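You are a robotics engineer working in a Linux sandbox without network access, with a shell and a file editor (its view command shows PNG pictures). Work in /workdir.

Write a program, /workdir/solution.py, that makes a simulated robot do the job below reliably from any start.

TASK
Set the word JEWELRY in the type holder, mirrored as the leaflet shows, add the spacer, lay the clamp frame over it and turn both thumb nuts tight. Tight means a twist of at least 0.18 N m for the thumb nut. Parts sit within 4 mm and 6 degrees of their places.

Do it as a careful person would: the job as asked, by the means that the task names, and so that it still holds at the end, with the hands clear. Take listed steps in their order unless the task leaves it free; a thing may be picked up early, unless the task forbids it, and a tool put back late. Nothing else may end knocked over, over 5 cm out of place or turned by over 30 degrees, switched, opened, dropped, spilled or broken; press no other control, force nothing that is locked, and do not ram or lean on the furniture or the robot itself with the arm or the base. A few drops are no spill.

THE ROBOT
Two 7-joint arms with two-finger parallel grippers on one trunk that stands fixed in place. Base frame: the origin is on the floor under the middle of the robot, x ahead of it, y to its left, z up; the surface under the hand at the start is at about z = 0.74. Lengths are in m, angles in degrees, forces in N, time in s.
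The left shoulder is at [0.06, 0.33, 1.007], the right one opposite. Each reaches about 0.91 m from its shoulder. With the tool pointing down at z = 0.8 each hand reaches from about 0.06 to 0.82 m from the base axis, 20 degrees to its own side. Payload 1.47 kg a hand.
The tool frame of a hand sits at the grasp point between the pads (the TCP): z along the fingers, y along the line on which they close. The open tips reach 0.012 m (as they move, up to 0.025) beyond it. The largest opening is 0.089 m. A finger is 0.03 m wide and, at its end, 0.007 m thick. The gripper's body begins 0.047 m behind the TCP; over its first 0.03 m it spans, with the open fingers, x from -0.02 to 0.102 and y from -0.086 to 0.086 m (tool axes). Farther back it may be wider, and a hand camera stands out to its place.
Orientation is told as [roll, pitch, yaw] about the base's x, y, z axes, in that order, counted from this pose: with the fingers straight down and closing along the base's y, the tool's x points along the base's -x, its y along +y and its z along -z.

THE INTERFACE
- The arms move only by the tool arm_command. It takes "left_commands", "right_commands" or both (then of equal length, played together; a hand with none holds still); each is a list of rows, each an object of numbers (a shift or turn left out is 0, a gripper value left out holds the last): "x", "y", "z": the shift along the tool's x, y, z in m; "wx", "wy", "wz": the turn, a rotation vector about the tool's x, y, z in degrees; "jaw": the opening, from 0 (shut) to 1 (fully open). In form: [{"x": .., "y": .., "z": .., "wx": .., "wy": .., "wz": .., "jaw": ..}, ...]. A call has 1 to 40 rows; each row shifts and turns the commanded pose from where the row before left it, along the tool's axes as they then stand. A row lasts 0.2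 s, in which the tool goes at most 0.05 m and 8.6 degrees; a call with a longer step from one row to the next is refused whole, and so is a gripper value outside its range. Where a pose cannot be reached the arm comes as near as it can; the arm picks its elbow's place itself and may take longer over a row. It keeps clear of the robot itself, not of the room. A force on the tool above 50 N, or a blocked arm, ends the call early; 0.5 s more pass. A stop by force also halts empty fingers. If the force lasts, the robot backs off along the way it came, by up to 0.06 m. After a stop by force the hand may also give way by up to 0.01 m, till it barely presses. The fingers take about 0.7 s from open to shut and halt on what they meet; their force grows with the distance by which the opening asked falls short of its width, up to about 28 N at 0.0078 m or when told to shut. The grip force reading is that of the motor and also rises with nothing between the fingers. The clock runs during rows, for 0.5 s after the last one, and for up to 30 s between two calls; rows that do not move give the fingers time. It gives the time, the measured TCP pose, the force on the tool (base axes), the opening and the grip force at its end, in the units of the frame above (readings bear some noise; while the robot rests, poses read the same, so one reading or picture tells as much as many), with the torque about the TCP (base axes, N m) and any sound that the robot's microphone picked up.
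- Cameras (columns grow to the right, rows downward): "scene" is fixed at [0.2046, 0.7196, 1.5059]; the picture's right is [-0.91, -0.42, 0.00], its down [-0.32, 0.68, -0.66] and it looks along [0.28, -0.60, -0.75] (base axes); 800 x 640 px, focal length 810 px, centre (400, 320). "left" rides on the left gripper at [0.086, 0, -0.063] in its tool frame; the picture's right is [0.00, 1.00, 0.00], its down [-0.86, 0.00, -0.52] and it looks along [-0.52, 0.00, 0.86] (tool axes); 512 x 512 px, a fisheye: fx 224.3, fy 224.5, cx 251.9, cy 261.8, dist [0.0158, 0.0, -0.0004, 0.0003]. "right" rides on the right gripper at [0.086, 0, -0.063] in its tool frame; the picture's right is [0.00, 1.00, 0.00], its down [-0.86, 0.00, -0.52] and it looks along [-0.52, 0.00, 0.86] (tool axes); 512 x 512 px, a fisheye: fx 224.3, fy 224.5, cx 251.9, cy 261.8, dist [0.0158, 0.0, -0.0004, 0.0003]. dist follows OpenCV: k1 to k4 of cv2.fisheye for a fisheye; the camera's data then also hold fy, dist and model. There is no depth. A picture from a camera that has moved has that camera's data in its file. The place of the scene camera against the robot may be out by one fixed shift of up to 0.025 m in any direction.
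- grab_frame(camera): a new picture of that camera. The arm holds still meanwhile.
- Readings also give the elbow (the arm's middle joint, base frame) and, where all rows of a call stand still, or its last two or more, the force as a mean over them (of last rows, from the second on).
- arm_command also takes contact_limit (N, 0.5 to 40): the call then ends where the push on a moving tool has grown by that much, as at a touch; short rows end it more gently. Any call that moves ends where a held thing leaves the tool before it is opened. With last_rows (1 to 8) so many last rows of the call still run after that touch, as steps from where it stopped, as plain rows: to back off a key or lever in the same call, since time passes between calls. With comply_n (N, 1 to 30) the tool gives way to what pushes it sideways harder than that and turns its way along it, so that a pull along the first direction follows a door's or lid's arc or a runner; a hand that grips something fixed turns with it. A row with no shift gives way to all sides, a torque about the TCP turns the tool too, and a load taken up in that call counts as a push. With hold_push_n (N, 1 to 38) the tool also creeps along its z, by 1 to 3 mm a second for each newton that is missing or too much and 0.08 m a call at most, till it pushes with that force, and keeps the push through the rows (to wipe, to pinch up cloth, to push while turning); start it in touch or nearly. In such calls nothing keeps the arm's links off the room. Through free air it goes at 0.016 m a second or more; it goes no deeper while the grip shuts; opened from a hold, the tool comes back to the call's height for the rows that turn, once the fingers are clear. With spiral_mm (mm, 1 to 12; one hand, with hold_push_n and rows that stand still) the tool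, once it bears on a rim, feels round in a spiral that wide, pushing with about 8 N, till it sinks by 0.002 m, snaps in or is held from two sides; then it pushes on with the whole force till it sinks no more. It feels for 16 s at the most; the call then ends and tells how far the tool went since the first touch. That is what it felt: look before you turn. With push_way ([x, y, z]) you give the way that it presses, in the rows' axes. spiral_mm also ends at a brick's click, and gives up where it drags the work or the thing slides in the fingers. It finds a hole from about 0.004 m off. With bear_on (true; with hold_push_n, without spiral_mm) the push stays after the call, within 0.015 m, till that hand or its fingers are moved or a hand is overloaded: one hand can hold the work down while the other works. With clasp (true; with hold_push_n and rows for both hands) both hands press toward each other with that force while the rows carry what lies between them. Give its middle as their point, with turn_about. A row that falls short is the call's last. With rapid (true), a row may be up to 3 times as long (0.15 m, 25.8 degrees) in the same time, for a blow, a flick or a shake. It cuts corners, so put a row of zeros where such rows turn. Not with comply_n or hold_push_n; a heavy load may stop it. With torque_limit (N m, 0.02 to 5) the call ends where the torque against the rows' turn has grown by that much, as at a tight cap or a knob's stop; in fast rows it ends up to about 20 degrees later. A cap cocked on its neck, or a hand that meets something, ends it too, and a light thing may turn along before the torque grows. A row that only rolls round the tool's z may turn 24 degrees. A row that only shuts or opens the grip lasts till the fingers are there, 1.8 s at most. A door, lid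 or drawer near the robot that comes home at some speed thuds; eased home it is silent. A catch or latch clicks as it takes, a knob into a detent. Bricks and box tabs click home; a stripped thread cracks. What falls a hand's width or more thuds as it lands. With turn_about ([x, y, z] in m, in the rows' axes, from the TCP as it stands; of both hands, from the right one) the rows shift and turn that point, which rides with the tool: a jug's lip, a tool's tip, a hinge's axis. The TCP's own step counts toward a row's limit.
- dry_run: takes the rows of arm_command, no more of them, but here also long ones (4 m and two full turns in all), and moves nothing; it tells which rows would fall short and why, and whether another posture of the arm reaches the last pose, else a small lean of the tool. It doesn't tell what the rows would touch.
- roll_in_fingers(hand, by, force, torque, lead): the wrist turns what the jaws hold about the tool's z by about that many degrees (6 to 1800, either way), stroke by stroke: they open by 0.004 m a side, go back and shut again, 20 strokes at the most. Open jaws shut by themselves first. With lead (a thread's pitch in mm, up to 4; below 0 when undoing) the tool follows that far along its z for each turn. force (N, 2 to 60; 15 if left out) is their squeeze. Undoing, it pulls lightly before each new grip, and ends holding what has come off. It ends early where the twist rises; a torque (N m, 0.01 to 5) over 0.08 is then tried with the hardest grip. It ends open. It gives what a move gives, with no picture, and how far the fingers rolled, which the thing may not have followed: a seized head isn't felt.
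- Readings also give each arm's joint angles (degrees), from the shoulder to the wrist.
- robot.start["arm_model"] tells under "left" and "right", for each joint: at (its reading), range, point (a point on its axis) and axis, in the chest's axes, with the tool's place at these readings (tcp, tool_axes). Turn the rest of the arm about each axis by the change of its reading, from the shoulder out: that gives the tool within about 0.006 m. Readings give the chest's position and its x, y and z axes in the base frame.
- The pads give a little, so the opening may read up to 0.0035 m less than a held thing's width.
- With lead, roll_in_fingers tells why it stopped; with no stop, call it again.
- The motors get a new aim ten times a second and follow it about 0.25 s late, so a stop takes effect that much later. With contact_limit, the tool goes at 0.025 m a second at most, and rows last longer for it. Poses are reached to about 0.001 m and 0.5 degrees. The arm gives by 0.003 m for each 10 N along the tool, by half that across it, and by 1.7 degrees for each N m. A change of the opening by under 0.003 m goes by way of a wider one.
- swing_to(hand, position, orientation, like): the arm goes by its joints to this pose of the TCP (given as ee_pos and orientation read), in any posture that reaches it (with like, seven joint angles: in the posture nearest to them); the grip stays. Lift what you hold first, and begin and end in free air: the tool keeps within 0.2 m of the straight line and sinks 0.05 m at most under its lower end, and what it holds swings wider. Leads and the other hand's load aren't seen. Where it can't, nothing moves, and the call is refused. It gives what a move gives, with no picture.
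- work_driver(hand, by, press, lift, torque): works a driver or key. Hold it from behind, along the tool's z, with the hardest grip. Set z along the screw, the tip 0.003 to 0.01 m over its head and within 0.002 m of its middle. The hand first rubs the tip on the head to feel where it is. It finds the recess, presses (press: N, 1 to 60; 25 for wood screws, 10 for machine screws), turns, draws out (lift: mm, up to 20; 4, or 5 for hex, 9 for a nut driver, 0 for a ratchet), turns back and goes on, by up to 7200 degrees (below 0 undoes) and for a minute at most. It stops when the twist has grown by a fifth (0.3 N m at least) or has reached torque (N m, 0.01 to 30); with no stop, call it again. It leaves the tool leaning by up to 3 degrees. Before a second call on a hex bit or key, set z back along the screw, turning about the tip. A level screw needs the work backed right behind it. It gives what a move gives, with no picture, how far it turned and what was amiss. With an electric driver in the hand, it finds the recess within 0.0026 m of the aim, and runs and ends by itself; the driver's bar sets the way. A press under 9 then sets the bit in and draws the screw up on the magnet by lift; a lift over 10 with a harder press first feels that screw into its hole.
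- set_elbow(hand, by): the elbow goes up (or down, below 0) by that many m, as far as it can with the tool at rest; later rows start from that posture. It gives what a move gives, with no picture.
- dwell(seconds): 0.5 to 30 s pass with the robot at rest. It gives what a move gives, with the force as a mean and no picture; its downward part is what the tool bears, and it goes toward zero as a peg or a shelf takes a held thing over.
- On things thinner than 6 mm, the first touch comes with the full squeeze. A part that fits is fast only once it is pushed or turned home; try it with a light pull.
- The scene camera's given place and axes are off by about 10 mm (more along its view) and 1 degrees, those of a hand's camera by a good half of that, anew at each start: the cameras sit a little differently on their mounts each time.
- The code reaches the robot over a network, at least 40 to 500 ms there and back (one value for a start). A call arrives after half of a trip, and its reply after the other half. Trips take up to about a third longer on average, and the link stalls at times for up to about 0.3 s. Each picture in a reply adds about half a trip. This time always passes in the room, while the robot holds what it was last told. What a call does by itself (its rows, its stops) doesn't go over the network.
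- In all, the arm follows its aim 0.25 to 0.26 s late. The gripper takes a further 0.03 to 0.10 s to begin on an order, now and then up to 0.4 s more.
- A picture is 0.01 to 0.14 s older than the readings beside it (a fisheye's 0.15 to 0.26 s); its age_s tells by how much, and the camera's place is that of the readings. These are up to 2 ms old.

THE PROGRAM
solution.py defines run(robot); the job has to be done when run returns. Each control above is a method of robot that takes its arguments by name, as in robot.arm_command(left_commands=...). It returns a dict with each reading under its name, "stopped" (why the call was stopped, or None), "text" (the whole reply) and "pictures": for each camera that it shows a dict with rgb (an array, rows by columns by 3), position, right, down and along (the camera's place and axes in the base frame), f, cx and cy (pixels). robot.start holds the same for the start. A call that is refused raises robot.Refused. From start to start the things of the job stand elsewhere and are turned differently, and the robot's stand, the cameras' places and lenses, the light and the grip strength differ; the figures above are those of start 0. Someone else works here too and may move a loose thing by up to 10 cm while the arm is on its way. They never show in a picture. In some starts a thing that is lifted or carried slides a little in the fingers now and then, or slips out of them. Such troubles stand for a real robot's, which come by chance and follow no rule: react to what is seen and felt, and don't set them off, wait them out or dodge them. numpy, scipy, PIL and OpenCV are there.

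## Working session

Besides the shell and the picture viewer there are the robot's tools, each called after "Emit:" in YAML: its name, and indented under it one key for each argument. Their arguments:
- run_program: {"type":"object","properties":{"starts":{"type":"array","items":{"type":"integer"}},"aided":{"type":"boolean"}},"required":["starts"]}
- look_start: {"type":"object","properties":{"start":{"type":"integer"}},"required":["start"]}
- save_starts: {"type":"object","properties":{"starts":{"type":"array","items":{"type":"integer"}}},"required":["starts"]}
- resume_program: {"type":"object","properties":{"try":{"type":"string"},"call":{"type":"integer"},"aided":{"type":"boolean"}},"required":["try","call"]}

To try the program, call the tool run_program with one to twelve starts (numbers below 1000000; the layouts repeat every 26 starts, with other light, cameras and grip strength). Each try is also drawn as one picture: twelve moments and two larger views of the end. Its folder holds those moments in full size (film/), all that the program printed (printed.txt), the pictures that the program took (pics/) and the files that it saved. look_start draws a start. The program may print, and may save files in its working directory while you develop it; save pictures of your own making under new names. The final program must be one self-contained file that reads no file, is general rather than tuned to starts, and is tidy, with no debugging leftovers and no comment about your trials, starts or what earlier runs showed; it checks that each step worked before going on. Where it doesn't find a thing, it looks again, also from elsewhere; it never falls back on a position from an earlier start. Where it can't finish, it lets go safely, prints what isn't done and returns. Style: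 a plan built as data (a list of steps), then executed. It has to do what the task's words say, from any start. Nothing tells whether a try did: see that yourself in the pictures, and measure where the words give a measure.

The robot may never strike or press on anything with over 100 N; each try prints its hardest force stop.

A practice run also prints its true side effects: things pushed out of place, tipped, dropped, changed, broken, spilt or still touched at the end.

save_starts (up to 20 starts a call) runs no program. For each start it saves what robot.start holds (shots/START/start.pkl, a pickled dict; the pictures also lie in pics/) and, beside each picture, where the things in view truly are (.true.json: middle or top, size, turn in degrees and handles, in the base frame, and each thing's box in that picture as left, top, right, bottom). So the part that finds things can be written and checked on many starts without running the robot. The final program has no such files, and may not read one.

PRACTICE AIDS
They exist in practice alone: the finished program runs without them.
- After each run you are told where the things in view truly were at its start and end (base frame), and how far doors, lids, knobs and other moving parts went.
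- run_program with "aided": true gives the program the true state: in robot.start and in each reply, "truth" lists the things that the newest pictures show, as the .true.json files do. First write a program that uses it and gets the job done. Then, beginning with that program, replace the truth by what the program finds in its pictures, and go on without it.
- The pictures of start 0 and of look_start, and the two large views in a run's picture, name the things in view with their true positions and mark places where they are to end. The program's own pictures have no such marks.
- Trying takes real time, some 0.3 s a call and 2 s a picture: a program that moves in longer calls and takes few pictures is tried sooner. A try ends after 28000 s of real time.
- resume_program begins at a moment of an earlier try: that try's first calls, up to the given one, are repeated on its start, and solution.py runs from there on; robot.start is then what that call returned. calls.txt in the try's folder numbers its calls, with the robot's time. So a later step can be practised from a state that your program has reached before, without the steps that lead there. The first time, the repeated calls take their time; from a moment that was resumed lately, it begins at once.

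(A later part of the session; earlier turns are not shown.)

```bash
cd /workdir/dev; cat src/00_head.py src/10_geometry.py src/20_parts.py src/25_gripper.py
```

```text
"""Sets JEWELRY in the type holder, adds the spacer, lays the clamp frame over it and tightens both thumb nuts.

All places come from the hand cameras: edge models of the parts are fitted to the pictures, after the cameras have
been calibrated on the holder. The job itself is the list PLAN at the end of this file.
"""
import re
from collections import namedtuple
from copy import copy
from functools import cached_property
from itertools import chain, islice, product

import cv2
import numpy as np
from scipy.spatial.transform import Rotation

# ---------------------------------------------------------------- geometry

X, Y, Z = np.eye(3)
MM = 0.001


def turn(axis, degrees):
    return Rotation.from_rotvec(np.radians(degrees) * np.asarray(axis, float)).as_matrix()


def rotvec(R):
    return Rotation.from_matrix(R).as_rotvec()


def heading(v):
    return np.degrees(np.arctan2(v[1], v[0]))


def wrap(degrees):
    return (degrees + 180) % 360 - 180


def unit(v):
    return v / (np.linalg.norm(v, axis=-1, keepdims=True) + 1e-12)


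def grid(*axes):
    return np.stack(np.meshgrid(*axes, indexing='ij'), -1).reshape(-1, len(axes)).astype(float)


class Pose:
    """A rigid placement. `a @ b` chains two of them, `a(points)` maps points."""

    def __init__(self, p=(0, 0, 0), R=np.eye(3)):
        self.p, self.R = np.array(p, float), np.array(R, float)

    def __call__(self, points):
        return np.asarray(points) @ self.R.T + self.p

    def __matmul__(self, other):
        return Pose(self(other.p), self.R @ other.R)

    def inv(self):
        return Pose(-self.R.T @ self.p, self.R.T)

    def moved(self, shift, spin=(0, 0, 0)):
        return Pose(self.p + shift, Rotation.from_rotvec(spin).as_matrix() @ self.R)

    def to(self, other):
        """The shift and the rotation vector that lead to another pose."""
        return np.r_[other.p - self.p, rotvec(other.R @ self.R.T)]

    def raised(self, height):
        return Pose(self.p + height * Z, self.R)

    def spun(self, degrees):
        """Turned about its own z."""
        return Pose(self.p, self.R @ turn(Z, degrees))

    @property
    def yaw(self):
        return heading(self.R[:, 0])

    @property
    def tilt(self):
        return np.degrees(np.arccos(np.clip(self.R[2, 2], -1, 1)))


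def shadowed(eye, points, boxes):
    """Which points are hidden from the eye by boxes, each given as (low corner, high corner)."""
    ray = eye - points
    faces = np.asarray(boxes) + [[0.15 * MM], [-0.15 * MM]]
    a, b = ((faces[:, k, None] - points) / np.where(np.abs(ray) < 1e-9, 1e-9, ray) for k in (0, 1))
    enter, leave = np.minimum(a, b).max(2), np.maximum(a, b).min(2)
    return ((leave > np.maximum(enter, 0)) & (enter < 1)).any(0)


def box(x, y, z):
    """A box from three ranges in mm; a single number stands for a range about zero of that length."""
    spans = [(-s / 2, s / 2) if np.isscalar(s) else sorted(s) for s in (x, y, z)]
    return np.array(spans, float).T * MM


def surface(boxes, step):
    """Points on the faces of boxes, at most `step` apart."""
    points = []
    for low, high in boxes:
        inside = grid(*(np.linspace(a, b, int((b - a) / step) + 2) for a, b in zip(low, high)))
        points.append(inside[((inside == low) | (inside == high)).any(1)])
    return np.vstack(points)


class Solids:
    """Obstacles, from pairs of a pose and its boxes."""

    def __init__(self, solids):
        parts = [(pose.R, pose((low + high) / 2), (high - low) / 2) for pose, boxes in solids for low, high in boxes]
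        self.axes, self.middles, self.halves = map(np.array, zip(*parts))

    def gaps(self, points):
        """From each box to each point, negative inside."""
        out = np.abs((np.atleast_2d(points) - self.middles[:, None]) @ self.axes) - self.halves[:, None]
        return np.linalg.norm(np.maximum(out, 0), axis=2) + np.minimum(out.max(2), 0)

    def clearance(self, points):
        return self.gaps(points).min(initial=np.inf)

    def near(self, point, radius):
        some, keep = copy(self), self.gaps(point)[:, 0] < radius
        some.axes, some.middles, some.halves = self.axes[keep], self.middles[keep], self.halves[keep]
        return some


# ---------------------------------------------------------------- the parts

TABLE_Z = 0.74
POCKET_END, POCKET_FLOOR, DECK, STUD, STUD_TOP = 64 * MM, 14 * MM, 21 * MM, 99 * MM, 38 * MM

TYPE_WIDTHS = dict(J=11.9, E=14.9, W=23.3, L=13.7, R=16.8, Y=17.8, F=13.0, P=15.9)
TYPE_FACES = """
+++++++... .++++++++++++ ++++...........++++++ ......++++++ .....++++++++++ +++++...++++++++ +++++++++++ ...+++++++++++
+####++... +###+++#####+ ###+...........+####+ ......+####+ ...+##########+ +###+....+####++ ##++++###++ .++###+#####++
.+###+.... +#+....+###+. +##.....+#.....+###+. .......###+. ...###+..+###+. ..##.....+####+. +.....###.. +###+...####..
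.+###+.... ++......###+. .+#....+##+....+###+. .......+##+. ..+##+....###.. ..+#+....+###+.. +.....###.. ####....###+..
.+###+.... .+......###+. .+#+...+###....+###+. .......+##+. ..+##+....###+. ...#+...+####... +.....###.. ####....####..
.+###+.... ........###+. .+#+...####....####.. .......+##+. ..+##+....###+. ...+#+..+###+... ......###.. ###+....####..
.+###+.... ...+....###+. ..++..+####+..+###+.. .......+##+. ..+##+....###+. ....++.+####.... ......###.. ####....####..
.+###+.... ..+++..+###+. ..+#..+####+..+###+.. .......+##+. ..+###....###+. ....+#+####+.... .++...###.. ####....####..
.+###+.... ..+########+. ..+#+.####+#..+###... .......+##+. ...+##++.+###+. .....######..... .++..+###.. +###+...####..
.+###+.... ..+#++++###+. ..+#++###++#++###+... .......+##+. ....+########+. .....+####+..... .+#######.. .+####+#####..
.+###+.... ...+...+###+. ...+#####..+#+###+... .......+##+. ....+###++###+. ......####...... .+++.+###.. ..+++#######..
.+###+.... ........###+. ...+####+..+#####.... .......+##+. ....+##+..###+. ......####...... .++...###.. .......+####..
.+###+.... ........###+. ...+####+...####+.... +......+##+. ...+###...###+. ......###+...... ......###.. ........####..
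.+###+...+ +.......###+. ...+####....+###+.... +......+##+. ...###+...###+. ......###+...... ......###.. ........####..
..###+...+ #+......###+. ....+##+....+###..... ++.....+##+. ..+###....###+. ......###+...... ......###.. ........####..
..+##+..+# #+.....+###+. ....+##+.....##+..... ++.....###+. .+###+...+###+. .....+####...... ......###+. .......+####..
...+###### ############+ ....+##......+#+..... ###++######+ +####...++###++ ....++####++.... ....+####+. .....++######+
.....+++++ +++++++++++++ .....++......++...... ++++++++++++ ++++....+++++++ ....++++++++.... ....+++++++ .....+++++++++
"""


def line(a, b, brighter=(0, 0, 0), step=2.5):
    """Samples of a straight edge given in mm: place, direction, and the way to its brighter side if known."""
    a, b = np.array(a, float), np.array(b, float)
    count = max(2, round(np.linalg.norm(b - a) / step))
    places = a + (np.arange(count)[:, None] + 0.5) / count * (b - a)
    return np.hstack([places * MM, np.tile(unit(b - a), (count, 1)), np.tile(brighter, (count, 1))])


def rectangle(length, width, z, outside=0, step=2.5):
    x, y = length / 2, width / 2
    return np.vstack([line((-x, s * y, z), (x, s * y, z), outside * s * Y, step) for s in (-1, 1)]
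                     + [line((s * x, -y, z), (s * x, y, z), outside * s * X) for s in (-1, 1)])


def posts(length, width, low, high):
    return np.vstack([line((x, y, low), (x, y, high)) for x, y in grid((-1, 1), (-1, 1)) * (length, width) / 2])


def circle(x, z, diameter, outside=0, count=24):
    out = np.array([turn(Z, a)[:, 0] for a in np.arange(count) * 360 / count])
    return np.hstack([([x, 0, z] + out * diameter / 2) * MM, np.cross(Z, out), outside * out])


def placed(edges, pose):
    return np.hstack([pose(edges[:, :3]), edges[:, 3:6] @ pose.R.T, edges[:, 6:] @ pose.R.T])


class Shape:
    """A part's edges and the boxes that fill it, about the middle of its underside.

    rests: the ways in which it can lie on a table. spins: the turns about its z that leave its outline the same.
    contrast: the share of its edges that a good picture shows, against that of a brass part.
    """

    def __init__(self, name, edges, boxes, rests=(), spins=(0, 180), contrast=1.0):
        self.name, self.edges, self.boxes = name, np.vstack(edges), boxes
        self.rests, self.spins, self.contrast, self.face = [np.eye(3), *rests], spins, contrast, None
        self.size = np.ptp(np.vstack(boxes), axis=0)
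        self.middle = Z * self.size[2] / 2
        self.points = surface(boxes, 8 * MM)

    def seen(self, view, pose):
        edges = placed(self.edges[~shadowed(pose.inv()(view.camera.p), self.edges[:, :3], self.boxes)], pose)
        return edges[view.sees(edges[:, :3])]

    def resting(self, R, place, level):
        """The pose with the axes R that has its middle over the place and its lowest corner at the level."""
        return Pose([*(place[:2] - (R @ self.middle)[:2]), level - (self.points @ R[2]).min()], R)


class Block(Shape):
    """A letter or the spacer: a body on a longer foot. It may stand, lie on a side or an end, or stand on its head."""
    BODY, FOOT, FOOT_TOP = 20.85, 26.8, 7.6

    def __init__(self, name, width, height, face=None, **options):
        w = width - 0.45
        edges = [rectangle(w, self.FOOT, 0), rectangle(w, self.FOOT, self.FOOT_TOP), rectangle(w, self.BODY, height),
                 posts(w, self.FOOT, 0, self.FOOT_TOP), posts(w, self.BODY, self.FOOT_TOP, height)]
        boxes = [box(w, self.FOOT, (0, self.FOOT_TOP)), box(w, self.BODY, (0, height))]
        if face is not None:
            boxes.append(box(w - 5, 16, (0, 25)))
        super().__init__(name, edges, boxes, (turn(Y, 90), turn(X, 101.4), turn(X, 180)), **options)
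        self.width, self.face = width * MM, face


def letters():
    faces = zip(*(row.split() for row in TYPE_FACES.split('\n')[1:-1]))
    for (name, width), rows in zip(TYPE_WIDTHS.items(), faces):
        face = np.array([['.+#'.index(c) for c in row] for row in rows], np.float32)
        yield name, Block(f'letter {name}', width, 22.5, cv2.resize(face, None, fx=2, fy=2))


LETTERS = dict(letters())
SPACER = Block('spacer', 14.2, 21.1, contrast=0.82)
NUT = Shape('thumb nut', [circle(0, 14, 26.3), circle(0, 14, 6.25, 1, 10), circle(0, 4.65, 26.3), circle(0, 0, 6.25, 1, 10)],
            [box(*26.3 * turn(Z, a)[:2, 0], (4.65, 14)) for a in (10, 27, 45, 63, 80)] + [box(11, 11, (0, 14))],
            rests=(turn(Y, 90), turn(Y, 180)), spins=range(0, 360, 30))
FRAME = Shape('clamp frame', [rectangle(228, 44, 8, 1, step=6), rectangle(129.7, 23.1, 8, step=6),
                              circle(-99, 8, 7.7, 1, 10), circle(99, 8, 7.7, 1, 10)], [box(228, 44, (0, 8))], contrast=0.78)
BOARD = Shape('type board', [rectangle(150, 180, 8, step=6)], [box(150, 180, (0, 8))])
HOLDER = Shape('type holder', [rectangle(130.4, 30.4, 21, 1, step=4), rectangle(240, 51.2, 21, step=6)]
               + [line((-120, y, 13.8), (120, y, 13.8), step=6) for y in (-34.4, 34.4)]
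               + [line((120 * x, 26 * y, 13.8), (120 * x, 34 * y, 13.8)) for x, y in grid((-1, 1), (-1, 1))],
               [box(240, 69, (0, 13.8))] + [part for s in (-1, 1) for part in (
                   box(240, (s * 14.6, s * 25.6), (0, 21)), box((s * 64.5, s * 120), 51.2, (0, 21)),
                   box((s * 96, s * 102), 6, (0, 38)))])
FRAME_REST = [box(170, 12, (0, 12)), box((74, 86), 70, (0, 12)), box((-74, -86), 70, (0, 12))]
TABLE = (Pose([0.6, 0, TABLE_Z]), [box(900, 2000, (-50, 0))])


# ---------------------------------------------------------------- the gripper and its grips

DOWN = np.diag([-1.0, 1.0, -1.0])
FULL_OPENING = 0.0887
HAND_BODY = surface([box((-20, 102), 172, (-77, -47)), box((-45, 115), 120, (-160, -77))], 0.02)


def tip_length(opening):
    """How far the finger tips reach beyond the TCP."""
    return np.sqrt(0.055 ** 2 - (opening / 2 - 0.0085) ** 2) - 0.0299


def finger_boxes(opening, stroke=0.0):
    """The fingers' ends and their thicker upper parts in the tool frame, with the room to open by `stroke` a side."""
    half, tip = opening / 2 / MM, tip_length(opening) / MM
    return [box(30, (s * half, s * (half + thick + stroke / MM)), (tip - back, tip - front))
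            for thick, front, back in ((7, 0, 19), (14, 19, 62)) for s in (-1, 1)]


OPEN_FINGERS = np.vstack([surface(finger_boxes(opening), 0.015) for opening in (0.02, FULL_OPENING)])


def pitch_suits(R):
    """Whether the tool, with these axes, closes about level and has room for its camera over a table."""
    return abs(R[2, 1]) < 0.48 and -0.51 < R[2, 0] < 0.9 and R[2, 2] < -0.4


class Grip:
    """The tool's pose in a part's frame, the width held, and the gap at each side while the fingers come down."""

    def __init__(self, shape, tips, R, width, gap, cost):
        self.pose = Pose(tips - R[:, 2] * tip_length(width), R)
        self.width, self.gap, self.cost = width, gap, cost + (gap < 4 * MM)
        self.opening = width + 2 * gap
        self.depth = ((tips - shape.points) @ R[:, 2]).max()

    @cached_property
    def fingers(self):
        return surface(finger_boxes(self.width, self.gap), 6 * MM)

    def clear_of(self, tool):
        """The tool drawn back along itself till the fingers are off the part."""
        return tool.moved(-(self.depth + 8 * MM) * tool.R[:, 2])

    def fits(self, tool, room):
        room = room.near(tool.p, 0.22)
        return all(room.clearance(pose(self.fingers)) > 1 * MM and room.clearance(pose(HAND_BODY)) > 6 * MM
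                   for pose in (tool, self.clear_of(tool)))


GAPS = (5 * MM, 2.5 * MM)


def final_grips(shape):
    """Grips from straight above with which a part can go to its place, as one list for each turn of the tool.

    A block's neighbour in the row is as wide as the block, so the pads may be set off to end short of that side.
    """
    if isinstance(shape, Block):
        side = 17 * MM - shape.width / 2
        holds = [(x, z * MM, shape.BODY * MM, abs(x) * 50 + z - 10) for x in (0, side, -side) for z in (10, 12)]
    elif shape is FRAME:
        holds = [(x * MM, z * MM, shape.size[1], abs(x) / 8 + z + 2) for x in (0, -15, 15, -30, 30) for z in (-2, 1.5)]
    else:
        holds = [(0, z * MM, 26.5 * MM, z - 4) for z in (4, 7)]
    return [[Grip(shape, np.array([x, 0, z]), turn(Z, spin) @ DOWN, width, gap, cost)
             for (x, z, width, cost), gap in product(holds, GAPS)] for spin in shape.spins]


def loose_grips(thing):
    """All sound grips on a small part as it lies, as one list for each attitude of the tool.

    The more pad bears on the part, and the nearer to its middle, the cheaper the grip.
    """
    shape, step = thing.shape, 1.5 * MM
    points = surface(shape.boxes, step) - shape.middle
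    for spin, pitch in product(range(0, 360, 90) if isinstance(shape, Block) else shape.spins, range(0, 360, 15)):
        R, grips = turn(Z, spin) @ turn(Y, pitch) @ DOWN, []
        if not pitch_suits(thing.pose.R @ R):
            continue
        x, y, z = (points @ R).T
        for offset, depth in grid(range(-12, 13, 4), range(-4, 11, 2)) * MM:
            inset = np.minimum(15 * MM - np.abs(x - offset), depth - z)
            half = y[inset > -1.2 * MM].max(initial=0)
            touching = (inset > 0) & (y > half - 0.3 * MM)
            area = touching.sum() * (step / MM) ** 2
            if area > (25 if shape is NUT else 70):
                lever = np.hypot(x[touching].mean(), z[touching].mean())
                cost = 150 / area + lever / (6 * MM) + abs(offset) * 50 + 0.5 * (spin % 180 > 0)
                grips += [Grip(shape, shape.middle + R @ [offset, 0, depth], R, 2 * half, gap, cost) for gap in GAPS]
        if grips:
            yield grips
```

```bash
cd /workdir/dev; cat src/30_vision.py
```

```text
# ---------------------------------------------------------------- seeing

NOMINAL_MOUNT = Pose([0.0862, 0, -0.0634], turn(Y, -31.1) @ np.array([Y, -X, Z]).T)


def sample(image, uv):
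    uv = np.asarray(uv, np.float32)
    flat = uv.reshape(-1, 2)
    padded = np.resize(flat, (len(flat) // 512 + 1, 512, 2))
    values = cv2.remap(image, padded, None, cv2.INTER_LINEAR)
    return values.reshape(-1, *image.shape[2:])[:len(flat)].reshape(*uv.shape[:-1], *image.shape[2:])


def grain_of(image):
    """For each pixel the direction of the edge there, as a vector of twice its angle and a length up to 1."""
    smooth = cv2.GaussianBlur(image, (0, 0), 0.7)
    gx, gy = (cv2.Sobel(smooth, -1, *order, scale=1 / 8) for order in ((1, 0), (0, 1)))
    tensor = np.dstack([(gx * gx - gy * gy).mean(2), (2 * gx * gy).mean(2), (gx * gx + gy * gy).mean(2)])
    tensor = cv2.GaussianBlur(tensor, (0, 0), 0.7)
    return tensor[..., :2] / (tensor[..., 2:] + 3.0 ** 2)


class View:
    """A picture of a hand camera, with the tool's pose at that moment."""

    def __init__(self, picture, hand):
        self.hand, self.opening = hand, hand.opening
        self.screens = []
        self.image = picture['rgb'].astype(np.float32)
        self.focal, self.centre = np.array([picture['f'], picture['fy']]), np.array([picture['cx'], picture['cy']])
        self.dist = np.r_[picture['dist'][::-1], 1.0]
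        axes = Rotation.from_matrix(np.array([picture[key] for key in ('right', 'down', 'along')]).T).as_matrix()
        gap = hand.pose.to(Pose(picture['position'], axes) @ NOMINAL_MOUNT.inv())
        self.tool = hand.pose.moved(gap[:3] / 2, gap[3:] / 2)
        knuckles = [box(22, (s * self.opening / 2 / MM, s * 80), (-60, -22)) for s in (-1, 1)]
        self.grain = grain_of(self.image)
        self.fingers = self.tool, [b + [[-0.8 * MM], [0.8 * MM]] for b in finger_boxes(self.opening)] + knuckles

    @property
    def camera(self):
        return self.tool @ self.hand.mount

    def behind(self, screens):
        """The same view, with solids that hide what lies behind them."""
        view = copy(self)
        view.screens = screens
        return view

    def project(self, points):
        q = self.camera.inv()(points)
        radius = np.hypot(q[..., 0], q[..., 1]) + 1e-12
        angle = np.arctan2(radius, q[..., 2])
        return q[..., :2] * (angle * np.polyval(self.dist, angle ** 2) / radius)[..., None] * self.focal + self.centre

    def sees(self, points):
        """Which points lie within the picture, and behind neither the hand itself nor one of the screens."""
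        camera = self.camera
        ray = (points - camera.p) @ self.tool.R
        clear = (unit(points - camera.p) @ camera.R[:, 2] > 0.47) & (ray[:, 2] > -0.27 * ray[:, 0])
        for pose, boxes in [self.fingers] + self.screens:
            clear &= ~shadowed(pose.inv()(camera.p), pose.inv()(points), boxes)
        return clear

    def slopes(self, points):
        """Pixel places of points, and how these move per metre along x, y and z."""
        uv = self.project(points[:, None] + np.vstack([np.zeros(3), np.eye(3) * 1e-5]))
        return uv[:, 0], (uv[:, 1:] - uv[:, :1]) / 1e-5

    @cached_property
    def tint(self):
        """For each pixel its redness, its yellowness and its lightness, as logarithms against the grey around."""
        level = np.log(cv2.GaussianBlur(self.image, (0, 0), 0.8) + 3)
        level -= np.median(level[(np.abs(level[..., 0] - level[..., 2]) < 0.45) & (level[..., 1] > 3.8)], 0)
        return np.dstack([level[..., 0] - level[..., 1], level[..., 1] - level[..., 2], level[..., 1]])

    def normals(self, edges):
        uv, slopes = self.slopes(edges[:, :3])
        along = unit(np.einsum('nk,nkj->nj', edges[:, 3:6], slopes))
        return uv, slopes, along[:, ::-1] * [-1, 1]

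    def match(self, edges, shifts):
        """For each shift and each edge sample, how well the picture shows an edge of that direction there."""
        uv, slopes, normal = self.normals(edges)
        double = np.c_[normal[:, 0] ** 2 - normal[:, 1] ** 2, 2 * normal[:, 0] * normal[:, 1]].astype(np.float32)
        moved = uv + (shifts @ slopes.transpose(1, 0, 2).reshape(3, -1)).reshape(len(shifts), -1, 2)
        return np.einsum('snk,nk->sn', sample(self.grain, moved), double)

    def measure(self, edges, reach):
        """Seeks each edge sample along its normal: pixels per metre of shift, pixels to go, and a weight."""
        uv, slopes, normal = self.normals(edges)
        gain = np.einsum('nkj,nj->nk', slopes, normal)
        polarity = np.sign((gain * edges[:, 6:]).sum(1))[:, None]
        steps = np.arange(-reach - 1, reach + 1.1, 0.5)
        across = uv[:, None] + steps[:, None] * normal[:, None]
        profile = sum(sample(self.image, across + k * normal[:, None, ::-1] * [1, -1]) for k in (-0.8, 0, 0.8)) / 3
        rise = profile[:, 2:] - profile[:, :-2]
        rise = np.where(polarity != 0, polarity * rise.mean(2), np.sqrt((rise ** 2).mean(2)))
        before, here, after, steps = rise[:, :-2], rise[:, 1:-1], rise[:, 2:], steps[2:-2]
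        merit = np.sqrt(np.maximum(here, 0)) * np.exp(-0.7 * (steps / reach) ** 2) * (here >= before) * (here > after)
        pick = np.arange(len(edges)), merit.argmax(1)
        bend = np.minimum(before[pick] - 2 * here[pick] + after[pick], -1e-6)
        offset = steps[pick[1]] + np.clip(0.25 * (before[pick] - after[pick]) / bend, -0.5, 0.5)
        return gain, offset, np.clip((here[pick] - 2) / 6, 0, 1) * (merit[pick] > 0)


def twist_rows(gain, points, pivot):
    return np.hstack([gain, np.cross(points - pivot, gain)])


def robust_step(rows, offset, weight, scale, spread, drift):
    """The least-squares step, in spite of outliers, given each unknown's spread and its drift from the prior."""
    rows = rows * spread
    step = np.zeros(len(spread))
    for _ in range(5):
        w = weight / (1 + ((offset - rows @ step) / scale) ** 2)
        step = np.linalg.solve(rows.T @ (rows * w[:, None]) + np.eye(len(spread)), rows.T @ (w * offset) - drift / spread)
    return step * spread


def freedom(x, y, z, rx, ry, rz):
    """Spreads of a pose, from mm and degrees."""
    return np.r_[np.array([x, y, z]) * MM, np.radians([rx, ry, rz])] + 1e-7


STILL = freedom(1, 1, 0.3, 0.3, 0.3, 2)
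RESTING = freedom(2, 2, 0, 0, 0, 3)
IN_FINGERS = freedom(0.4, 0.4, 1, 0, 0, 0)
LEVEL = freedom(6, 6, 0, 0, 0, 6)
UPRIGHT = freedom(6, 6, 6, 0, 0, 8)
FREE = freedom(6, 6, 6, 10, 10, 10)


def fit(views, shape, pose, spread, reaches=(4, 3, 2.5, 2, 1.5), axes=np.eye(3)):
    """Draws a shape onto the edges in the views. Returns its pose and the share of its edges that are there."""
    prior, frame, share = pose, np.kron(np.eye(2), axes), 0.0
    for reach in reaches:
        found = [(edges[:, :3], *view.measure(edges, reach))
                 for view in views for edges in [shape.seen(view, pose)] if len(edges)]
        if not found:
            return pose, 0.0
        points, gain, offset, weight = map(np.concatenate, zip(*found))
        rows = twist_rows(gain, points, pose.p) @ frame
        step = robust_step(rows, offset, weight, 0.35 * reach, spread, prior.to(pose) @ frame)
        share = np.sum(weight * np.exp(-0.5 * ((offset - rows @ step) / 0.7) ** 2)) / max(len(weight), 30)
        step = frame @ step
        pose = pose.moved(step[:3], step[3:])
    return pose, share


def search(views, shape, poses, shifts):
    """Tries each pose with each shift. Returns (score, pose with its best shift) for each, the best first."""
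    ranking = []
    for pose in poses:
        scores = [view.match(edges, shifts) for view in views for edges in [shape.seen(view, pose)] if len(edges)]
        if scores:
            scores = np.hstack(scores).mean(1)
            ranking.append((scores.max(), pose.moved(shifts[scores.argmax()])))
    return sorted(ranking, key=lambda entry: -entry[0])


def shifts_within(side, height, step):
    """A grid of shifts in m, from sizes in mm."""
    spans = [np.arange(-(span // step), span // step + 1) * step for span in (side, side, height)]
    return grid(*spans) * MM


def read_face(views, shape, pose, play=1 * MM):
    """How well the top of a block at about this pose shows the shape's letter, up to 1; None if no view shows it."""
    rows, columns = np.add(shape.face.shape, 2 * round(play / 0.5 / MM))
    places = grid(np.arange(rows) - (rows - 1) / 2, np.arange(columns) - (columns - 1) / 2) * 0.5
    points = pose(np.c_[places[:, 1], -places[:, 0], np.full(len(places), 24.8)] * MM)
    scores = []
    for view in views:
        if unit(view.camera.p - points[0]) @ pose.R[:, 2] > 0.45 and view.sees(points[::23]).mean() > 0.85:
            patch = sample(view.image[..., 1], view.project(points)).reshape(rows, columns)
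            scores.append(cv2.matchTemplate(patch, shape.face, cv2.TM_CCOEFF_NORMED).max())
    return np.mean(sorted(scores)[-2:]) if scores else None


CELL = 2 * MM
BENCH = np.stack(np.meshgrid(np.arange(0.22, 0.90, CELL), np.arange(-0.54, 0.56, CELL), indexing='ij'), -1)


def from_above(view, image, z):
    """An image of a view laid onto the level z over the bench, and how much to trust each cell."""
    points = np.dstack([BENCH, np.full(BENCH.shape[:2], z)])
    coarse = points[::3, ::3]
    ray = view.camera.p - coarse
    trust = view.sees(coarse.reshape(-1, 3)).reshape(coarse.shape[:2]) * ray[..., 2] / np.linalg.norm(ray, axis=2) ** 4
    trust = cv2.erode(np.kron(trust, np.ones((3, 3))), np.ones((5, 5)))[:len(points), :points.shape[1]]
    return sample(image, view.project(points)), trust.astype(np.float32)


def chart(views, z, known=()):
    """Maps of the bench at the level z, each a mean over the views. The known parts don't count as brass."""
    total, weight = 0, 1.0
    for view in views:
        red, yellow, light = np.moveaxis(view.tint, -1, 0)
        layers = dict(brass=np.clip((yellow - 0.48) / 0.15, 0, 1), wood=(yellow > 0.22) & (red > 0.15) & (red < 0.55),
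                      clutter=(red > 0.6) | (light < -1.1), busy=np.linalg.norm(view.grain, axis=2), light=light)
        for thing in known:
            outline = cv2.convexHull(np.int32(np.round(view.project(thing.pose(thing.shape.points)))))
            for thickness in (cv2.FILLED, 5):
                cv2.drawContours(layers['brass'], [outline], 0, 0, thickness)
        image, trust = from_above(view, np.dstack(list(layers.values())).astype(np.float32), z)
        total, weight = total + image * trust[..., None], weight + trust
    return dict(zip(layers, np.moveaxis(total, -1, 0) / weight))


def blobs(field, size):
    """How far a map falls off to all sides of each cell, at a scale of so many cells."""
    field = cv2.GaussianBlur(field, (0, 0), size)
    xx, yy, xy = (cv2.Sobel(field, -1, *order, scale=size ** 2 / 4) for order in ((2, 0), (0, 2), (1, 1)))
    return np.maximum(-(xx + yy) / 2 - np.hypot((xx - yy) / 2, xy), 0)


def peaks(field, least):
    """The places of a map's local maxima, the highest first."""
    field = cv2.GaussianBlur(field, (0, 0), 2.5)
    found = (field >= cv2.dilate(field, np.ones((11, 11)))) & (field > least)
    return list(BENCH[found][np.argsort(-field[found])])


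def slabs(field, least, height):
    """An upright box of the given height, with its pose, for each patch of a map that is `least` cells across."""
    mask = cv2.morphologyEx((field > 0.5).astype(np.uint8), cv2.MORPH_OPEN, np.ones((least, least)))
    for outline in cv2.findContours(mask, cv2.RETR_EXTERNAL, cv2.CHAIN_APPROX_NONE)[0]:
        middle, size, yaw = cv2.minAreaRect(np.float32(BENCH[outline[:, 0, 1], outline[:, 0, 0]] / MM))
        yield Pose([*np.multiply(middle, MM), TABLE_Z], turn(Z, yaw)), [box(*np.add(size, CELL / MM), (0, height))]


def find_leaflet(light, beyond):
    """The leaflet as a sloping box, from its lower edge: the best long step to a lighter shade beyond an x."""
    rise = np.clip(cv2.Sobel(cv2.GaussianBlur(light, (0, 0), 1), -1, 0, 1, scale=1 / 8), -0.03, 0.03)
    ranking = []
    for yaw in np.arange(-20, 20.1, 0.5):
        places = BENCH + BENCH[..., 1:] * [-np.tan(np.radians(yaw)), 0]
        score = cv2.blur(sample(rise, ((places - BENCH[0, 0]) / CELL)[..., ::-1]), (210, 1)) * (places[..., 0] > beyond)
        ranking.append((score.max(), yaw, places.reshape(-1, 2)[score.argmax()]))
    _, yaw, place = max(ranking, key=lambda entry: entry[0])
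    return Pose([*place, TABLE_Z], turn(Z, yaw - 90) @ turn(X, 57)), [box(430, (0, 320), (-200, 0))]


def find_plate(views, shape, z):
    """Rough poses of a long flat part whose top is at the level z, the likeliest first."""
    field, total = 0, 1e-3
    for view in views:
        grey, trust = from_above(view, view.image.mean(2), z)
        gx, gy = (cv2.Sobel(grey, -1, *order, scale=1 / 8) for order in ((0, 1), (1, 0)))
        field = field + trust * (gx + 1j * gy) ** 2 / (gx ** 2 + gy ** 2 + 2.5 ** 2)
        total = total + trust
    field = np.fft.fft2(field / total)
    blur = np.exp(-(2 * np.pi) ** 2 / 2 * np.add.outer(*(np.fft.fftfreq(n) ** 2 for n in field.shape)))
    top = shape.edges[:, 2].max()
    ranking = []
    for yaw in range(-180, 0, 3):
        edges = placed(shape.edges, Pose(R=turn(Z, yaw)))
        pattern = np.zeros(field.shape, complex)
        np.add.at(pattern, tuple(np.round(edges[:, :2] / CELL).astype(int).T), -(edges[:, 3] + 1j * edges[:, 4]) ** 2)
        score = np.fft.ifft2(field * blur * np.fft.fft2(pattern).conj()).real
        best = np.unravel_index(score.argmax(), score.shape)
        ranking.append((score[best], Pose([*BENCH[best], z - top], turn(Z, yaw))))
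    distinct = []
    for _, pose in sorted(ranking, key=lambda entry: -entry[0]):
        if all(np.linalg.norm(pose.p - other.p) > 0.03 for other in distinct):
            distinct.append(pose)
    return distinct[:4]


def calibrate(views, holder):
    """Finds the holder's pose together with each camera's seat on its hand. Also returns the share of edges found."""
    hands = list({view.hand.name: view.hand for view in views}.values())
    alone = []
    for view in views:
        rough = search([view], HOLDER, [holder.moved(0, a * Z) for a in np.radians([-2, 0, 2])],
                       shifts_within(16, 12, 2))
        own, share = fit([view], HOLDER, rough[0][1], UPRIGHT) if rough else (holder, 0.0)
        alone.append((view.camera.inv() @ own, share))
    spread = np.r_[freedom(9, 9, 0, 0, 0, 3), np.tile(freedom(6, 6, 6, 1, 1, 1), len(hands)),
                   np.tile(freedom(0.2, 0.2, 0.2, 0.05, 0.05, 0.05), len(views))]
    drift = np.zeros(len(spread))
    start = holder
    for reach in (None, None, None, 4, 3, 2.5, 2, 2, 1.5, 1.5):
        system = []
        for k, (view, (own, share)) in enumerate(zip(views, alone)):
            edges = HOLDER.seen(view, holder)
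            if not len(edges):
                continue
            gain, offset, weight = view.measure(edges, reach or 1.5)
            if reach is None:
                offset = (gain * ((view.camera @ own @ holder.inv())(edges[:, :3]) - edges[:, :3])).sum(1)
                weight = np.full(len(edges), share ** 2)
            rows = np.zeros((len(edges), len(spread)))
            rows[:, :6] = twist_rows(gain, edges[:, :3], holder.p)
            m, v = 6 + 6 * hands.index(view.hand), 6 + 6 * len(hands) + 6 * k
            rows[:, m:m + 6] = -twist_rows(gain, edges[:, :3], view.camera.p) @ np.kron(np.eye(2), view.tool.R)
            rows[:, v:v + 6] = -twist_rows(gain, edges[:, :3], view.tool.p)
            system.append((rows, offset, weight))
        rows, offset, weight = map(np.concatenate, zip(*system))
        drift[:6 + 6 * len(hands)] = np.concatenate([start.to(holder)] + [NOMINAL_MOUNT.to(h.mount) for h in hands])
        step = robust_step(rows, offset, weight, 0.35 * (reach or 8), spread, drift)
        holder = holder.moved(step[:3], step[3:6])
        for k, hand in enumerate(hands):
            hand.mount = hand.mount.moved(*step[6 + 6 * k:12 + 6 * k].reshape(2, 3))
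    return holder, np.mean(weight * np.exp(-0.5 * ((offset - rows @ step) / 0.7) ** 2))
```

```bash
cd /workdir/dev; cat src/35_things.py
```

```text
# ---------------------------------------------------------------- the bench and the things on it

LEANS = [turn(turn(Z, way)[:, 0], 20) for way in range(0, 360, 45)]
SURE, LIKELY, FAINT = 0.72, 0.58, 0.42
BENCH_RADIUS = 0.52


class Thing:
    """A part at a pose. `merit` tells how well the pictures bear it out, from 0 to 1."""

    def __init__(self, shape, pose, merit):
        self.shape, self.pose, self.merit = shape, pose, merit

    @property
    def middle(self):
        return self.pose(self.shape.middle)

    @property
    def solid(self):
        return self.pose, self.shape.boxes


NOTHING = Thing(None, None, 0.0)


def toppling(R):
    """0 for a part that stands or leans, 1 for one that lies, 2 for one on its head."""
    return int(R[2, 2] < 0.65) + int(R[2, 2] < -0.65)


def best(things):
    return max(things, key=lambda thing: thing.merit, default=NOTHING)


def judge(views, shape, pose, spread, axes=np.eye(3), spins=(0,)):
    """Fits a shape near a pose. A letter that shows its face is judged by that too, under each of the spins."""
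    pose, share = fit(views, shape, pose, spread, (3, 2, 2, 1.5), axes)
    faces = [(read_face(views, shape, way), way) for way in map(pose.spun, spins) if shape.face is not None]
    read = [Thing(shape, way, (share + face) / 2) for face, way in faces if face is not None]
    return best(read or [Thing(shape, pose, share / shape.contrast)])


def recognise(views, place, levels, brass, room):
    """The small part that best explains the views near a place, resting at one of the levels and outside the room's solids."""
    side = np.arange(-8, 8.1, 1.6) * MM
    shifts = grid(side, side, np.subtract(levels, levels[0]))
    half, full = range(0, 180, 12), range(0, 360, 12)
    blocks, nuts = (list(LETTERS.values()), [NUT]) if brass else ([SPACER], [])
    stages = [[(blocks, SPACER.rests[:1], half, LEVEL), (nuts, NUT.rests[::2], [0], LEVEL)],
              [(blocks, SPACER.rests[1:], full, LEVEL), (nuts, NUT.rests[1:2], full, LEVEL)],
              [(blocks, LEANS, half, FREE), (nuts, LEANS, [0], FREE)]]
    found = []
    for stage in stages[:3 if brass or len(levels) > 1 else 2]:
        for shapes, rests, yaws, spread in stage:
            for shape in shapes:
                poses = [shape.resting(turn(Z, yaw) @ rest, place, levels[0]) for rest in rests for yaw in yaws]
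                ranking = search(views, shape, poses, shifts)[:1 + min(len(rests), 5)]
                trials = [judge(views, shape, pose, spread, spins=(0, 180)) for _, pose in ranking]
                for thing in trials:
                    thing.merit -= 0.04 * (spread is FREE)
                found += [thing for thing in trials if room.clearance(thing.pose(shape.points)) > -3 * MM]
        if best(found).merit > SURE:
            break
    return best(found)


def recognise_frame(views, guesses):
    """The clamp frame near any of some poses; it is taken to lie level unless it fits clearly better tilted."""
    found = []
    for guess in guesses:
        for _, pose in search(views, FRAME, [guess.spun(a) for a in (-3, -1.5, 0, 1.5, 3)], shifts_within(8, 6, 2))[:1]:
            level = judge(views, FRAME, pose, UPRIGHT)
            tilted = judge(views, FRAME, level.pose, FREE)
            found.append(tilted if tilted.merit > level.merit + 0.05 else level)
    return best(found)


def clearest(views, point, count=3):
    """The views that show a point best: from near by and from above."""
    def clarity(view):
        ray = view.camera.p - point
        return unit(ray)[2] ** 3 / np.linalg.norm(ray)
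    showing = [view for view in views if view.sees(point + shifts_within(14, 0, 14)).all()]
    return sorted(showing, key=clarity, reverse=True)[:count]


class Bench:
    """What is known of the bench: the holder, the obstacles, the loose parts and those seated by the plan's steps."""

    def __init__(self, views, holder):
        self.holder, self.loose, self.seated = holder, [], {}
        maps = chart(views, TABLE_Z + 8 * MM)
        self.busy = cv2.dilate(cv2.GaussianBlur(maps['busy'], (0, 0), 3), np.ones((21, 21)))
        self.boards = [best(judge(views, BOARD, pose, LEVEL) for _, pose in search(
            views, BOARD, [rough.spun(a) for a in range(-45, 135, 3)], shifts_within(12, 0, 2))[:2]).solid
            for rough, _ in slabs(maps['wood'], 40, 8)]
        self.others = [find_leaflet(chart(views, TABLE_Z)['light'], holder.p[0] + 0.1), *slabs(maps['clutter'], 14, 52)]
        self.note(views, holder.p, BENCH_RADIUS)
        self.frame_rests = [thing.pose for thing in self.loose if thing.shape is FRAME]
        self.boards += [(Pose([*pose.p[:2], TABLE_Z], turn(Z, pose.yaw)), FRAME_REST) for pose in self.frame_rests]

    @property
    def things(self):
        return self.loose + list(self.seated.values())

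    def solids(self, without=None):
        things = [thing.solid for thing in self.things if thing is not without]
        return [(self.holder, HOLDER.boxes), *self.boards, *self.others, *things]

    def on_holder(self, point, margin=0.004):
        return np.all(np.abs(self.holder.inv()(np.r_[point[:2], TABLE_Z])[:2]) < HOLDER.size[:2] / 2 + margin)

    def lacks(self, shape):
        return all(thing.shape is not shape or thing.merit < LIKELY for thing in self.things)

    def screen(self, views, point, without=None):
        """The views, knowing of the holder and the other parts that may hide something near a point."""
        solids = [(self.holder, HOLDER.boxes)] + [thing.solid for thing in self.things if thing is not without]
        return [view.behind([solid for solid in solids if Solids([solid]).clearance(point) < 0.035]) for view in views]

    def add(self, thing, least):
        """Takes up a part that was seen with at least some merit, unless it is one already known."""
        if thing.merit > least and all(np.linalg.norm(other.middle - thing.middle) > 0.011
                                       for other in self.things if (other.shape is FRAME) == (thing.shape is FRAME)):
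            self.loose.append(thing)
            return thing
        return NOTHING

    def recognise(self, views, place, brass, least=FAINT, expected=None):
        """Takes up the small part near a place, if there is one that is not known yet."""
        point, levels = np.r_[place[:2], TABLE_Z + 12 * MM], [0]
        if self.on_holder(point, 0.01):
            point, levels = point + DECK * Z, [0, 7, 14, 17.5, 21, 25, 29.5, 34, 39]
        elif self.boards and Solids(self.boards).clearance(point) < 0.016:
            levels = [0, 8]
        room = Solids([TABLE, (self.holder, HOLDER.boxes)] + [thing.solid for thing in self.seated.values()])
        views = self.screen(clearest(views, point), point)
        found = [recognise(views, place, TABLE_Z + np.array(levels) * MM, brass, room)]
        if expected:
            found.append(judge(views, expected.shape, expected.pose, RESTING))
        return self.add(best(found), least if brass else LIKELY)

    def note(self, views, centre, radius):
        """Takes up the parts that the views show within a circle and that are not known yet."""
        def unexplained(field, least, z):
            for place in peaks(field, least):
                known = Solids([thing.solid for thing in self.things] + self.others)
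                if (np.linalg.norm(place - centre[:2]) < radius and abs(place[0] - self.holder.p[0]) < 0.3
                        and self.on_holder(place) == (z > TABLE_Z + DECK) and known.clearance(np.r_[place, z]) > 4 * MM):
                    yield place

        if self.lacks(FRAME):
            guesses = [pose for z in (20, 8, 34) for pose in find_plate(views, FRAME, TABLE_Z + z * MM)]
            self.add(recognise_frame(views, guesses), LIKELY)
        for z in (TABLE_Z + 16 * MM, TABLE_Z + 36 * MM):
            maps = chart(views, z, [thing for thing in self.things if thing.shape not in (FRAME, SPACER)])
            for place in unexplained(maps['brass'], 0.2, z):
                self.recognise(views, place, brass=True)
            if self.lacks(SPACER):
                pale = np.sqrt(blobs(maps['light'], 3) * blobs(maps['busy'], 5))
                for place in islice(unexplained(pale, 0.008, z), 6):
                    self.recognise(views, place, brass=False)

    def refresh(self, views, centre, radius, trusted=None):
        """Checks the loose parts within a circle against new views, and takes up any others there."""
        for thing in list(self.loose):
            seeing = clearest(views, thing.middle)
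            if seeing and thing is not trusted and np.linalg.norm((thing.middle - centre)[:2]) < radius:
                if judge(self.screen(seeing, thing.middle, thing), thing.shape, thing.pose, STILL).merit < LIKELY:
                    self.loose.remove(thing)
        self.note(views, centre, radius + 0.01)

    def track_holder(self, views, guesses):
        """Follows the holder, with what is seated in it, if it has shifted; tells whether it was seen."""
        parts = [(Pose(), HOLDER)] + [(Pose(step.place), step.shape) for step in self.seated]
        whole = Shape('filled holder', [placed(shape.edges, pose) for pose, shape in parts if shape.face is None],
                      [corners + pose.p for pose, shape in parts for corners in shape.boxes])
        pose, share = max((fit(views, whole, guess, RESTING) for guess in guesses), key=lambda result: result[1])
        studs = [STUD * X, -STUD * X]
        if share > 0.45 and np.linalg.norm(pose(studs) - self.holder(studs), axis=1).max() > 2 * MM:
            self.holder = pose
            for step, thing in self.seated.items():
                thing.pose = pose @ Pose(step.place)
        return share > 0.45

    def shows_seated(self, view, thing):
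        """Whether a view shows a seated part in its place; None if it does not show that place."""
        if thing.shape.face is not None:
            face = read_face([view], thing.shape, thing.pose, 2 * MM)
            return None if face is None else face > 0.6
        if not view.sees(thing.middle + shifts_within(12, 0, 12)).all():
            return None
        seen = judge(self.screen([view], thing.middle, thing), thing.shape, thing.pose, STILL)
        return seen.merit > 0.5 and np.linalg.norm(seen.middle - thing.middle) < 2.5 * MM

    def free_spots(self, without, shoulders):
        """A few places on the bare table that both hands reach, the best first."""
        cells = BENCH[::10, ::10][self.busy[::10, ::10] < 0.3]
        cells = cells[(np.abs(cells[:, 0] - self.holder.p[0] + 0.04) < 0.17) & (cells[:, 0] > 0.33)]
        cells = cells[np.all([np.linalg.norm(cells - shoulder[:2], axis=1) < 0.66 for shoulder in shoulders], 0)]
        room = Solids(self.solids(without)).gaps(np.c_[cells, np.full(len(cells), TABLE_Z + 5 * MM)]).min(0)
        order = np.argsort(0.1 * np.linalg.norm(cells - self.holder.p[:2], axis=1) - np.minimum(room, 0.07))
        return cells[order][room[order] > 0.03][:9:4]
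```

```bash
cd /workdir/dev; cat src/40_hand.py src/45_moves.py src/60_plan.py
```

```text
# ---------------------------------------------------------------- the hands

ARM_LENGTH = 0.640
TRAVEL_Z = 0.835


def lean_and_yaw(R):
    axis = np.cross(Z, -R[:, 2])
    lean = unit(axis) * np.arctan2(np.linalg.norm(axis), -R[2, 2])
    return lean, heading((Rotation.from_rotvec(-lean).as_matrix() @ R @ DOWN)[:, 0])


def tool_axes(yaw, lean=(0, 0, 0)):
    return Rotation.from_rotvec(lean).as_matrix() @ turn(Z, yaw) @ DOWN


def as_rows(poses):
    """The rows of arm_command that lead from the first pose through the others."""
    steps = [a.inv() @ b for a, b in zip(poses, poses[1:])]
    return [dict(zip(('x', 'y', 'z', 'wx', 'wy', 'wz'), np.r_[step.p, np.degrees(rotvec(step.R))].tolist()))
            for step in steps]


class Trouble(Exception):
    """An attempt at a step did not work out."""


class DeadEnd(Trouble):
    """Another attempt would not help."""


class Hand:
    """One arm with its gripper and camera. `aim` is the pose that the rows have led to."""

    def __init__(self, robot, name):
        self.robot, self.name = robot, name
        self.side = 1 if name == 'left' else -1
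        self.shoulder = np.array([0.06, 0.33 * self.side, 1.007])
        self.home = Pose([0.42, 0.46 * self.side, 0.98], tool_axes(90 * self.side))
        self.reply = robot.start
        self.aim = self.pose
        self.mount = NOMINAL_MOUNT
        self.rested, self.held_width = True, None

    def read(self, key):
        return np.array(self.reply[f'{self.name}_{key}'], float)

    @property
    def pose(self):
        R = Rotation.from_euler('xyz', self.read('orientation'), degrees=True).as_matrix()
        return Pose(self.read('ee_pos'), R @ DOWN)

    @property
    def opening(self):
        return float(self.read('width'))

    @property
    def elbow_swing(self):
        return abs(self.read('joint angles')[2])

    def bearing(self, p):
        return heading(p - self.shoulder)

    def winding(self, pose):
        """About the angle of the last joint: zero with the camera on the side away from the shoulder."""
        return self.side * (lean_and_yaw(pose.R)[1] - self.bearing(pose.p)) % 360 - 180

    def wound(self, p, winding, lean=(0, 0, 0)):
        return Pose(p, tool_axes(self.bearing(p) + self.side * (winding + 180), lean))

    def stretch(self, pose):
        wrist = pose.p - 0.2468 * pose.R[:, 2] - self.shoulder
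        along = wrist @ pose.R[:, 2]
        return np.hypot(along, np.linalg.norm(wrist - along * pose.R[:, 2]) - 0.076)

    def strain(self, pose):
        """How awkward a pose is for the arm; infinite where it is out of the question."""
        outward = unit((pose.p - self.shoulder) * [1, 1, 0])
        out, aside = pose.R[:, 2] @ outward, abs(pose.R[:, 2] @ np.cross(Z, outward))
        stretch, winding = self.stretch(pose), self.winding(pose)
        if not (0.13 < stretch < ARM_LENGTH and -168 < winding < 155 and out > -0.45 and aside < 0.65
                and pitch_suits(pose.R)):
            return np.inf
        return (40 * max(stretch - 0.6, 0) + max(winding - 80, -winding - 140, 0) / 50
                + abs(out) + 2 * aside + 2 * max(-out, 0))

    def within_reach(self, pose):
        """The pose, with the tool leaning outward as far as the arm's length calls for."""
        axis = np.cross(unit((pose.p - self.shoulder) * [1, 1, 0]), Z)
        for lean in range(0, 40, 2):
            leaning = Pose(pose.p, turn(axis, lean) @ pose.R)
            if self.stretch(leaning) < ARM_LENGTH - 0.01:
                break
        return leaning

    def path(self, start, goal, step=0.045):
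        """Poses along the straight way to the goal, turning the way round that the last joint allows."""
        (lean0, yaw0), (lean1, yaw1) = lean_and_yaw(start.R), lean_and_yaw(goal.R)
        swivel = wrap(yaw1 - yaw0)
        if abs(swivel) > 5 or np.linalg.norm(goal.p - start.p) > 0.05:
            swivel = self.side * (self.winding(goal) - self.winding(start)) + self.bearing(goal.p) - self.bearing(start.p)
        angle = abs(swivel) + np.degrees(np.linalg.norm(lean1 - lean0))
        count = int(max(np.linalg.norm(goal.p - start.p) / step, angle / 8.0)) + 1
        return [Pose(start.p + s * (goal.p - start.p), tool_axes(yaw0 + s * swivel, lean0 + s * (lean1 - lean0)))
                for s in np.arange(1, count + 1) / count]

    def can_play(self, poses):
        few = poses[::-(len(poses) // 40 + 1)][::-1]
        reply = self.robot.dry_run(**{f'{self.name}_commands': as_rows([self.aim] + few)})
        return f'{self.name} hand would fall short' not in reply

    def play(self, poses, opening=None, open_at=0, rest=0, **options):
        """Runs through the poses; returns why the motion was stopped, or None."""
        poses = poses + poses[-1:] * rest
        rows = as_rows([self.aim] + poses)
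        if opening is not None:
            rows[open_at]['jaw'] = float(np.clip(opening / FULL_OPENING, 0, 1))
        for first in range(0, len(rows), 40):
            self.reply = self.robot.arm_command(**{f'{self.name}_commands': rows[first:first + 40]}, **options)
            stopped = self.reply['stopped']
            self.aim = self.pose if stopped else poses[first:first + 40][-1]
            self.rested = rest >= 2 and not stopped
            if self.held_width and (self.opening < self.held_width - 6 * MM or 'left the tool' in (stopped or '')):
                self.held_width = None
                raise Trouble('the part has slipped out of the fingers')
            if stopped:
                return stopped
        return None

    def follow(self, poses, **options):
        """Runs through poses in free air, and ends at rest."""
        stopped = self.play(poses, rest=2, **options)
        if stopped:
            raise Trouble(stopped)
        self.aim = self.aim.moved(*0.7 * self.aim.to(self.pose).reshape(2, 3))

    def go(self, goal, step=0.01):
        self.follow(self.path(self.aim, goal, step))

    def settle(self, goal, tolerance=0.7 * MM):
        """Goes to a goal near by, and again till it is there within the tolerance."""
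        for _ in range(3):
            self.go(goal)
            error = goal.to(self.pose)
            if max(np.linalg.norm(error[:2]), 0.1 * np.linalg.norm(error[3:])) < tolerance:
                return

    def feel(self, shift, force, step=1 * MM):
        """Moves slowly by the shift till something is touched; tells whether it was."""
        return bool(self.play(self.path(self.aim, self.aim.moved(shift), step), contact_limit=force))

    def press(self, force):
        self.play([self.aim] * 4, hold_push_n=force)
        self.aim = self.pose

    def open(self, opening):
        self.held_width = None
        self.play([self.aim], opening=opening)

    def shut_on(self, width):
        """Shuts the fingers; tells whether they hold something of about this width."""
        self.open(0)
        if abs(self.opening - width) < 3 * MM:
            self.held_width = self.opening
        return bool(self.held_width)

    def swing_home(self):
        """Goes home by the joints, which also brings the elbow back up."""
        angles = Rotation.from_matrix(self.home.R @ DOWN).as_euler('xyz', degrees=True)
        self.reply = self.robot.swing_to(
            hand=self.name, position=self.home.p.tolist(), orientation=angles.tolist(),
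            like=[-self.side * self.bearing(self.home.p), 15, 0, 100, 0, 70, self.winding(self.home)])
        self.aim, self.rested = self.pose, False

    def roll(self, torque, lead):
        """Screws down what the fingers hold, for a minute or so, and ends open; returns the twist met, in N m."""
        self.reply = self.robot.roll_in_fingers(hand=self.name, by=1800, torque=torque, lead=lead)
        self.aim, self.rested, self.held_width = self.pose, False, None
        stopped = self.reply['stopped'] or ''
        if 'nothing' in stopped:
            raise Trouble('the part has got away from the fingers')
        slipping = re.search(r'about ([\d.]+) N m', stopped)
        return torque if 'torque asked' in stopped else float(slipping[1]) if slipping else 0.0

    def look(self):
        if not self.rested:
            self.reply, self.rested = self.robot.dwell(seconds=0.5), True
        return View(self.robot.grab_frame(camera=self.name)['pictures'][self.name], self)


# ---------------------------------------------------------------- choosing a hand and a grip

Move = namedtuple('Move', 'hand grip goal')


def cheapest_move(thing, options, room):
    """The first of the options (cost, move) that both the arm and the room allow, or None."""
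    picks = {}
    for _, move in sorted(options, key=lambda option: option[0]):
        hand, grip, goal = move
        start, end = thing.pose @ grip.pose, goal @ grip.pose
        if grip not in picks:
            picks[grip] = grip.fits(start, room)
        if picks[grip] and hand.strain(start) + hand.strain(end) < np.inf and grip.fits(end, room):
            return move
    return None


def direct_move(hands, thing, goal, room):
    """A move that takes a part to a pose at once; `hands` gives each hand's extra cost."""
    spins = [0] if thing.shape.face is not None else thing.shape.spins
    options = []
    for hand, grips, end in product(hands, final_grips(thing.shape), [goal.spun(spin) for spin in spins]):
        cost = hands[hand] + hand.strain(thing.pose @ grips[0].pose) + hand.strain(end @ grips[0].pose)
        options += [(cost + grip.cost, Move(hand, grip, end)) for grip in grips if cost < np.inf]
    return cheapest_move(thing, options, room)


def put_downs(hand, shape, grip, spots):
    """Ways (cost, pose) to put a held part down, the cheapest first.

    The frame goes onto its rest. A small part goes onto a free spot: upright, else lying with its top to the robot.
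    """
    ways = []
    if shape is FRAME:
        ways = [(0, rest.spun(spin)) for rest in spots for spin in shape.spins]
    else:
        for (rank, spot), pitch, winding in product(enumerate(spots), range(-30, 61, 15), range(-150, 151, 50)):
            R = hand.wound(np.r_[spot, 0], winding).R @ turn(Y, pitch) @ grip.pose.R.T
            askew = abs((Pose(R=R).tilt + 45) % 90 - 45)
            if askew < 16:
                cost = rank / 2 + askew / 5 + 8 * toppling(R) + 2 * R[:2, 2] @ unit(spot - hand.shoulder[:2])
                ways.append((cost, shape.resting(R, spot, TABLE_Z)))
    ways = [(cost + hand.strain(pose @ grip.pose), pose) for cost, pose in ways]
    return sorted((way for way in ways if way[0] < np.inf), key=lambda way: way[0])


def staging_move(hands, thing, spots, room):
    """A move that puts a part down where, and as, it is easier to take."""
    options = []
    for grips, hand in product(loose_grips(thing), hands):
        cost = hands[hand] + hand.strain(thing.pose @ grips[0].pose)
        if cost < np.inf:
            by_tilt = {round(way[1].tilt / 15): way for way in put_downs(hand, thing.shape, grips[0], spots)[::-1]}
            options += [(cost + extra + grip.cost, Move(hand, grip, pose))
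                        for grip in grips for extra, pose in by_tilt.values()]
    return cheapest_move(thing, options, room)


# ---------------------------------------------------------------- the plan

Step = namedtuple('Step', 'text shape place action probes drop', defaults=[8, 0.0])
WORD = 'JEWELRY'


def row_steps():
    """The type reads from right to left: the first letter goes to the pocket's right end, the spacer to its left."""
    end = POCKET_END
    for number, shape in enumerate([LETTERS[letter] for letter in WORD] + [SPACER], 1):
        yield Step(f'set the {shape.name} at place {number}', shape, (end - shape.width / 2, 0, POCKET_FLOOR),
                   Worker.set_spacer if shape is SPACER else Worker.set_letter)
        end -= shape.width


PLAN = [
    *row_steps(),
    Step('lay the clamp frame over the type', FRAME, (0, 0, 21.6 * MM), Worker.lay_frame, 18, 4 * MM),
    Step('tighten the right thumb nut', NUT, (STUD, 0, 30 * MM), Worker.screw_on, 18),
    Step('tighten the left thumb nut', NUT, (-STUD, 0, 30 * MM), Worker.screw_on, 18),
]
SPARE_ATTEMPTS = 30


def run(robot):
    worker = Worker(robot)

    def left_to_do():
        return [step for step in PLAN if not worker.bench or step not in worker.bench.seated]

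    for _ in range(len(PLAN) + SPARE_ATTEMPTS):
        try:
            worker.recover()
            if not left_to_do():
                break
            worker.perform(left_to_do()[0])
        except DeadEnd as trouble:
            print(f'Giving up: {trouble}.')
            break
        except (Trouble, robot.Refused) as trouble:
            print(f'Trying again: {trouble}.')
    try:
        worker.withdraw()
    except (Trouble, robot.Refused) as trouble:
        print(f'The hand could not withdraw: {trouble}.')
    for step in left_to_do():
        print(f'Not done: {step.text}.')
```

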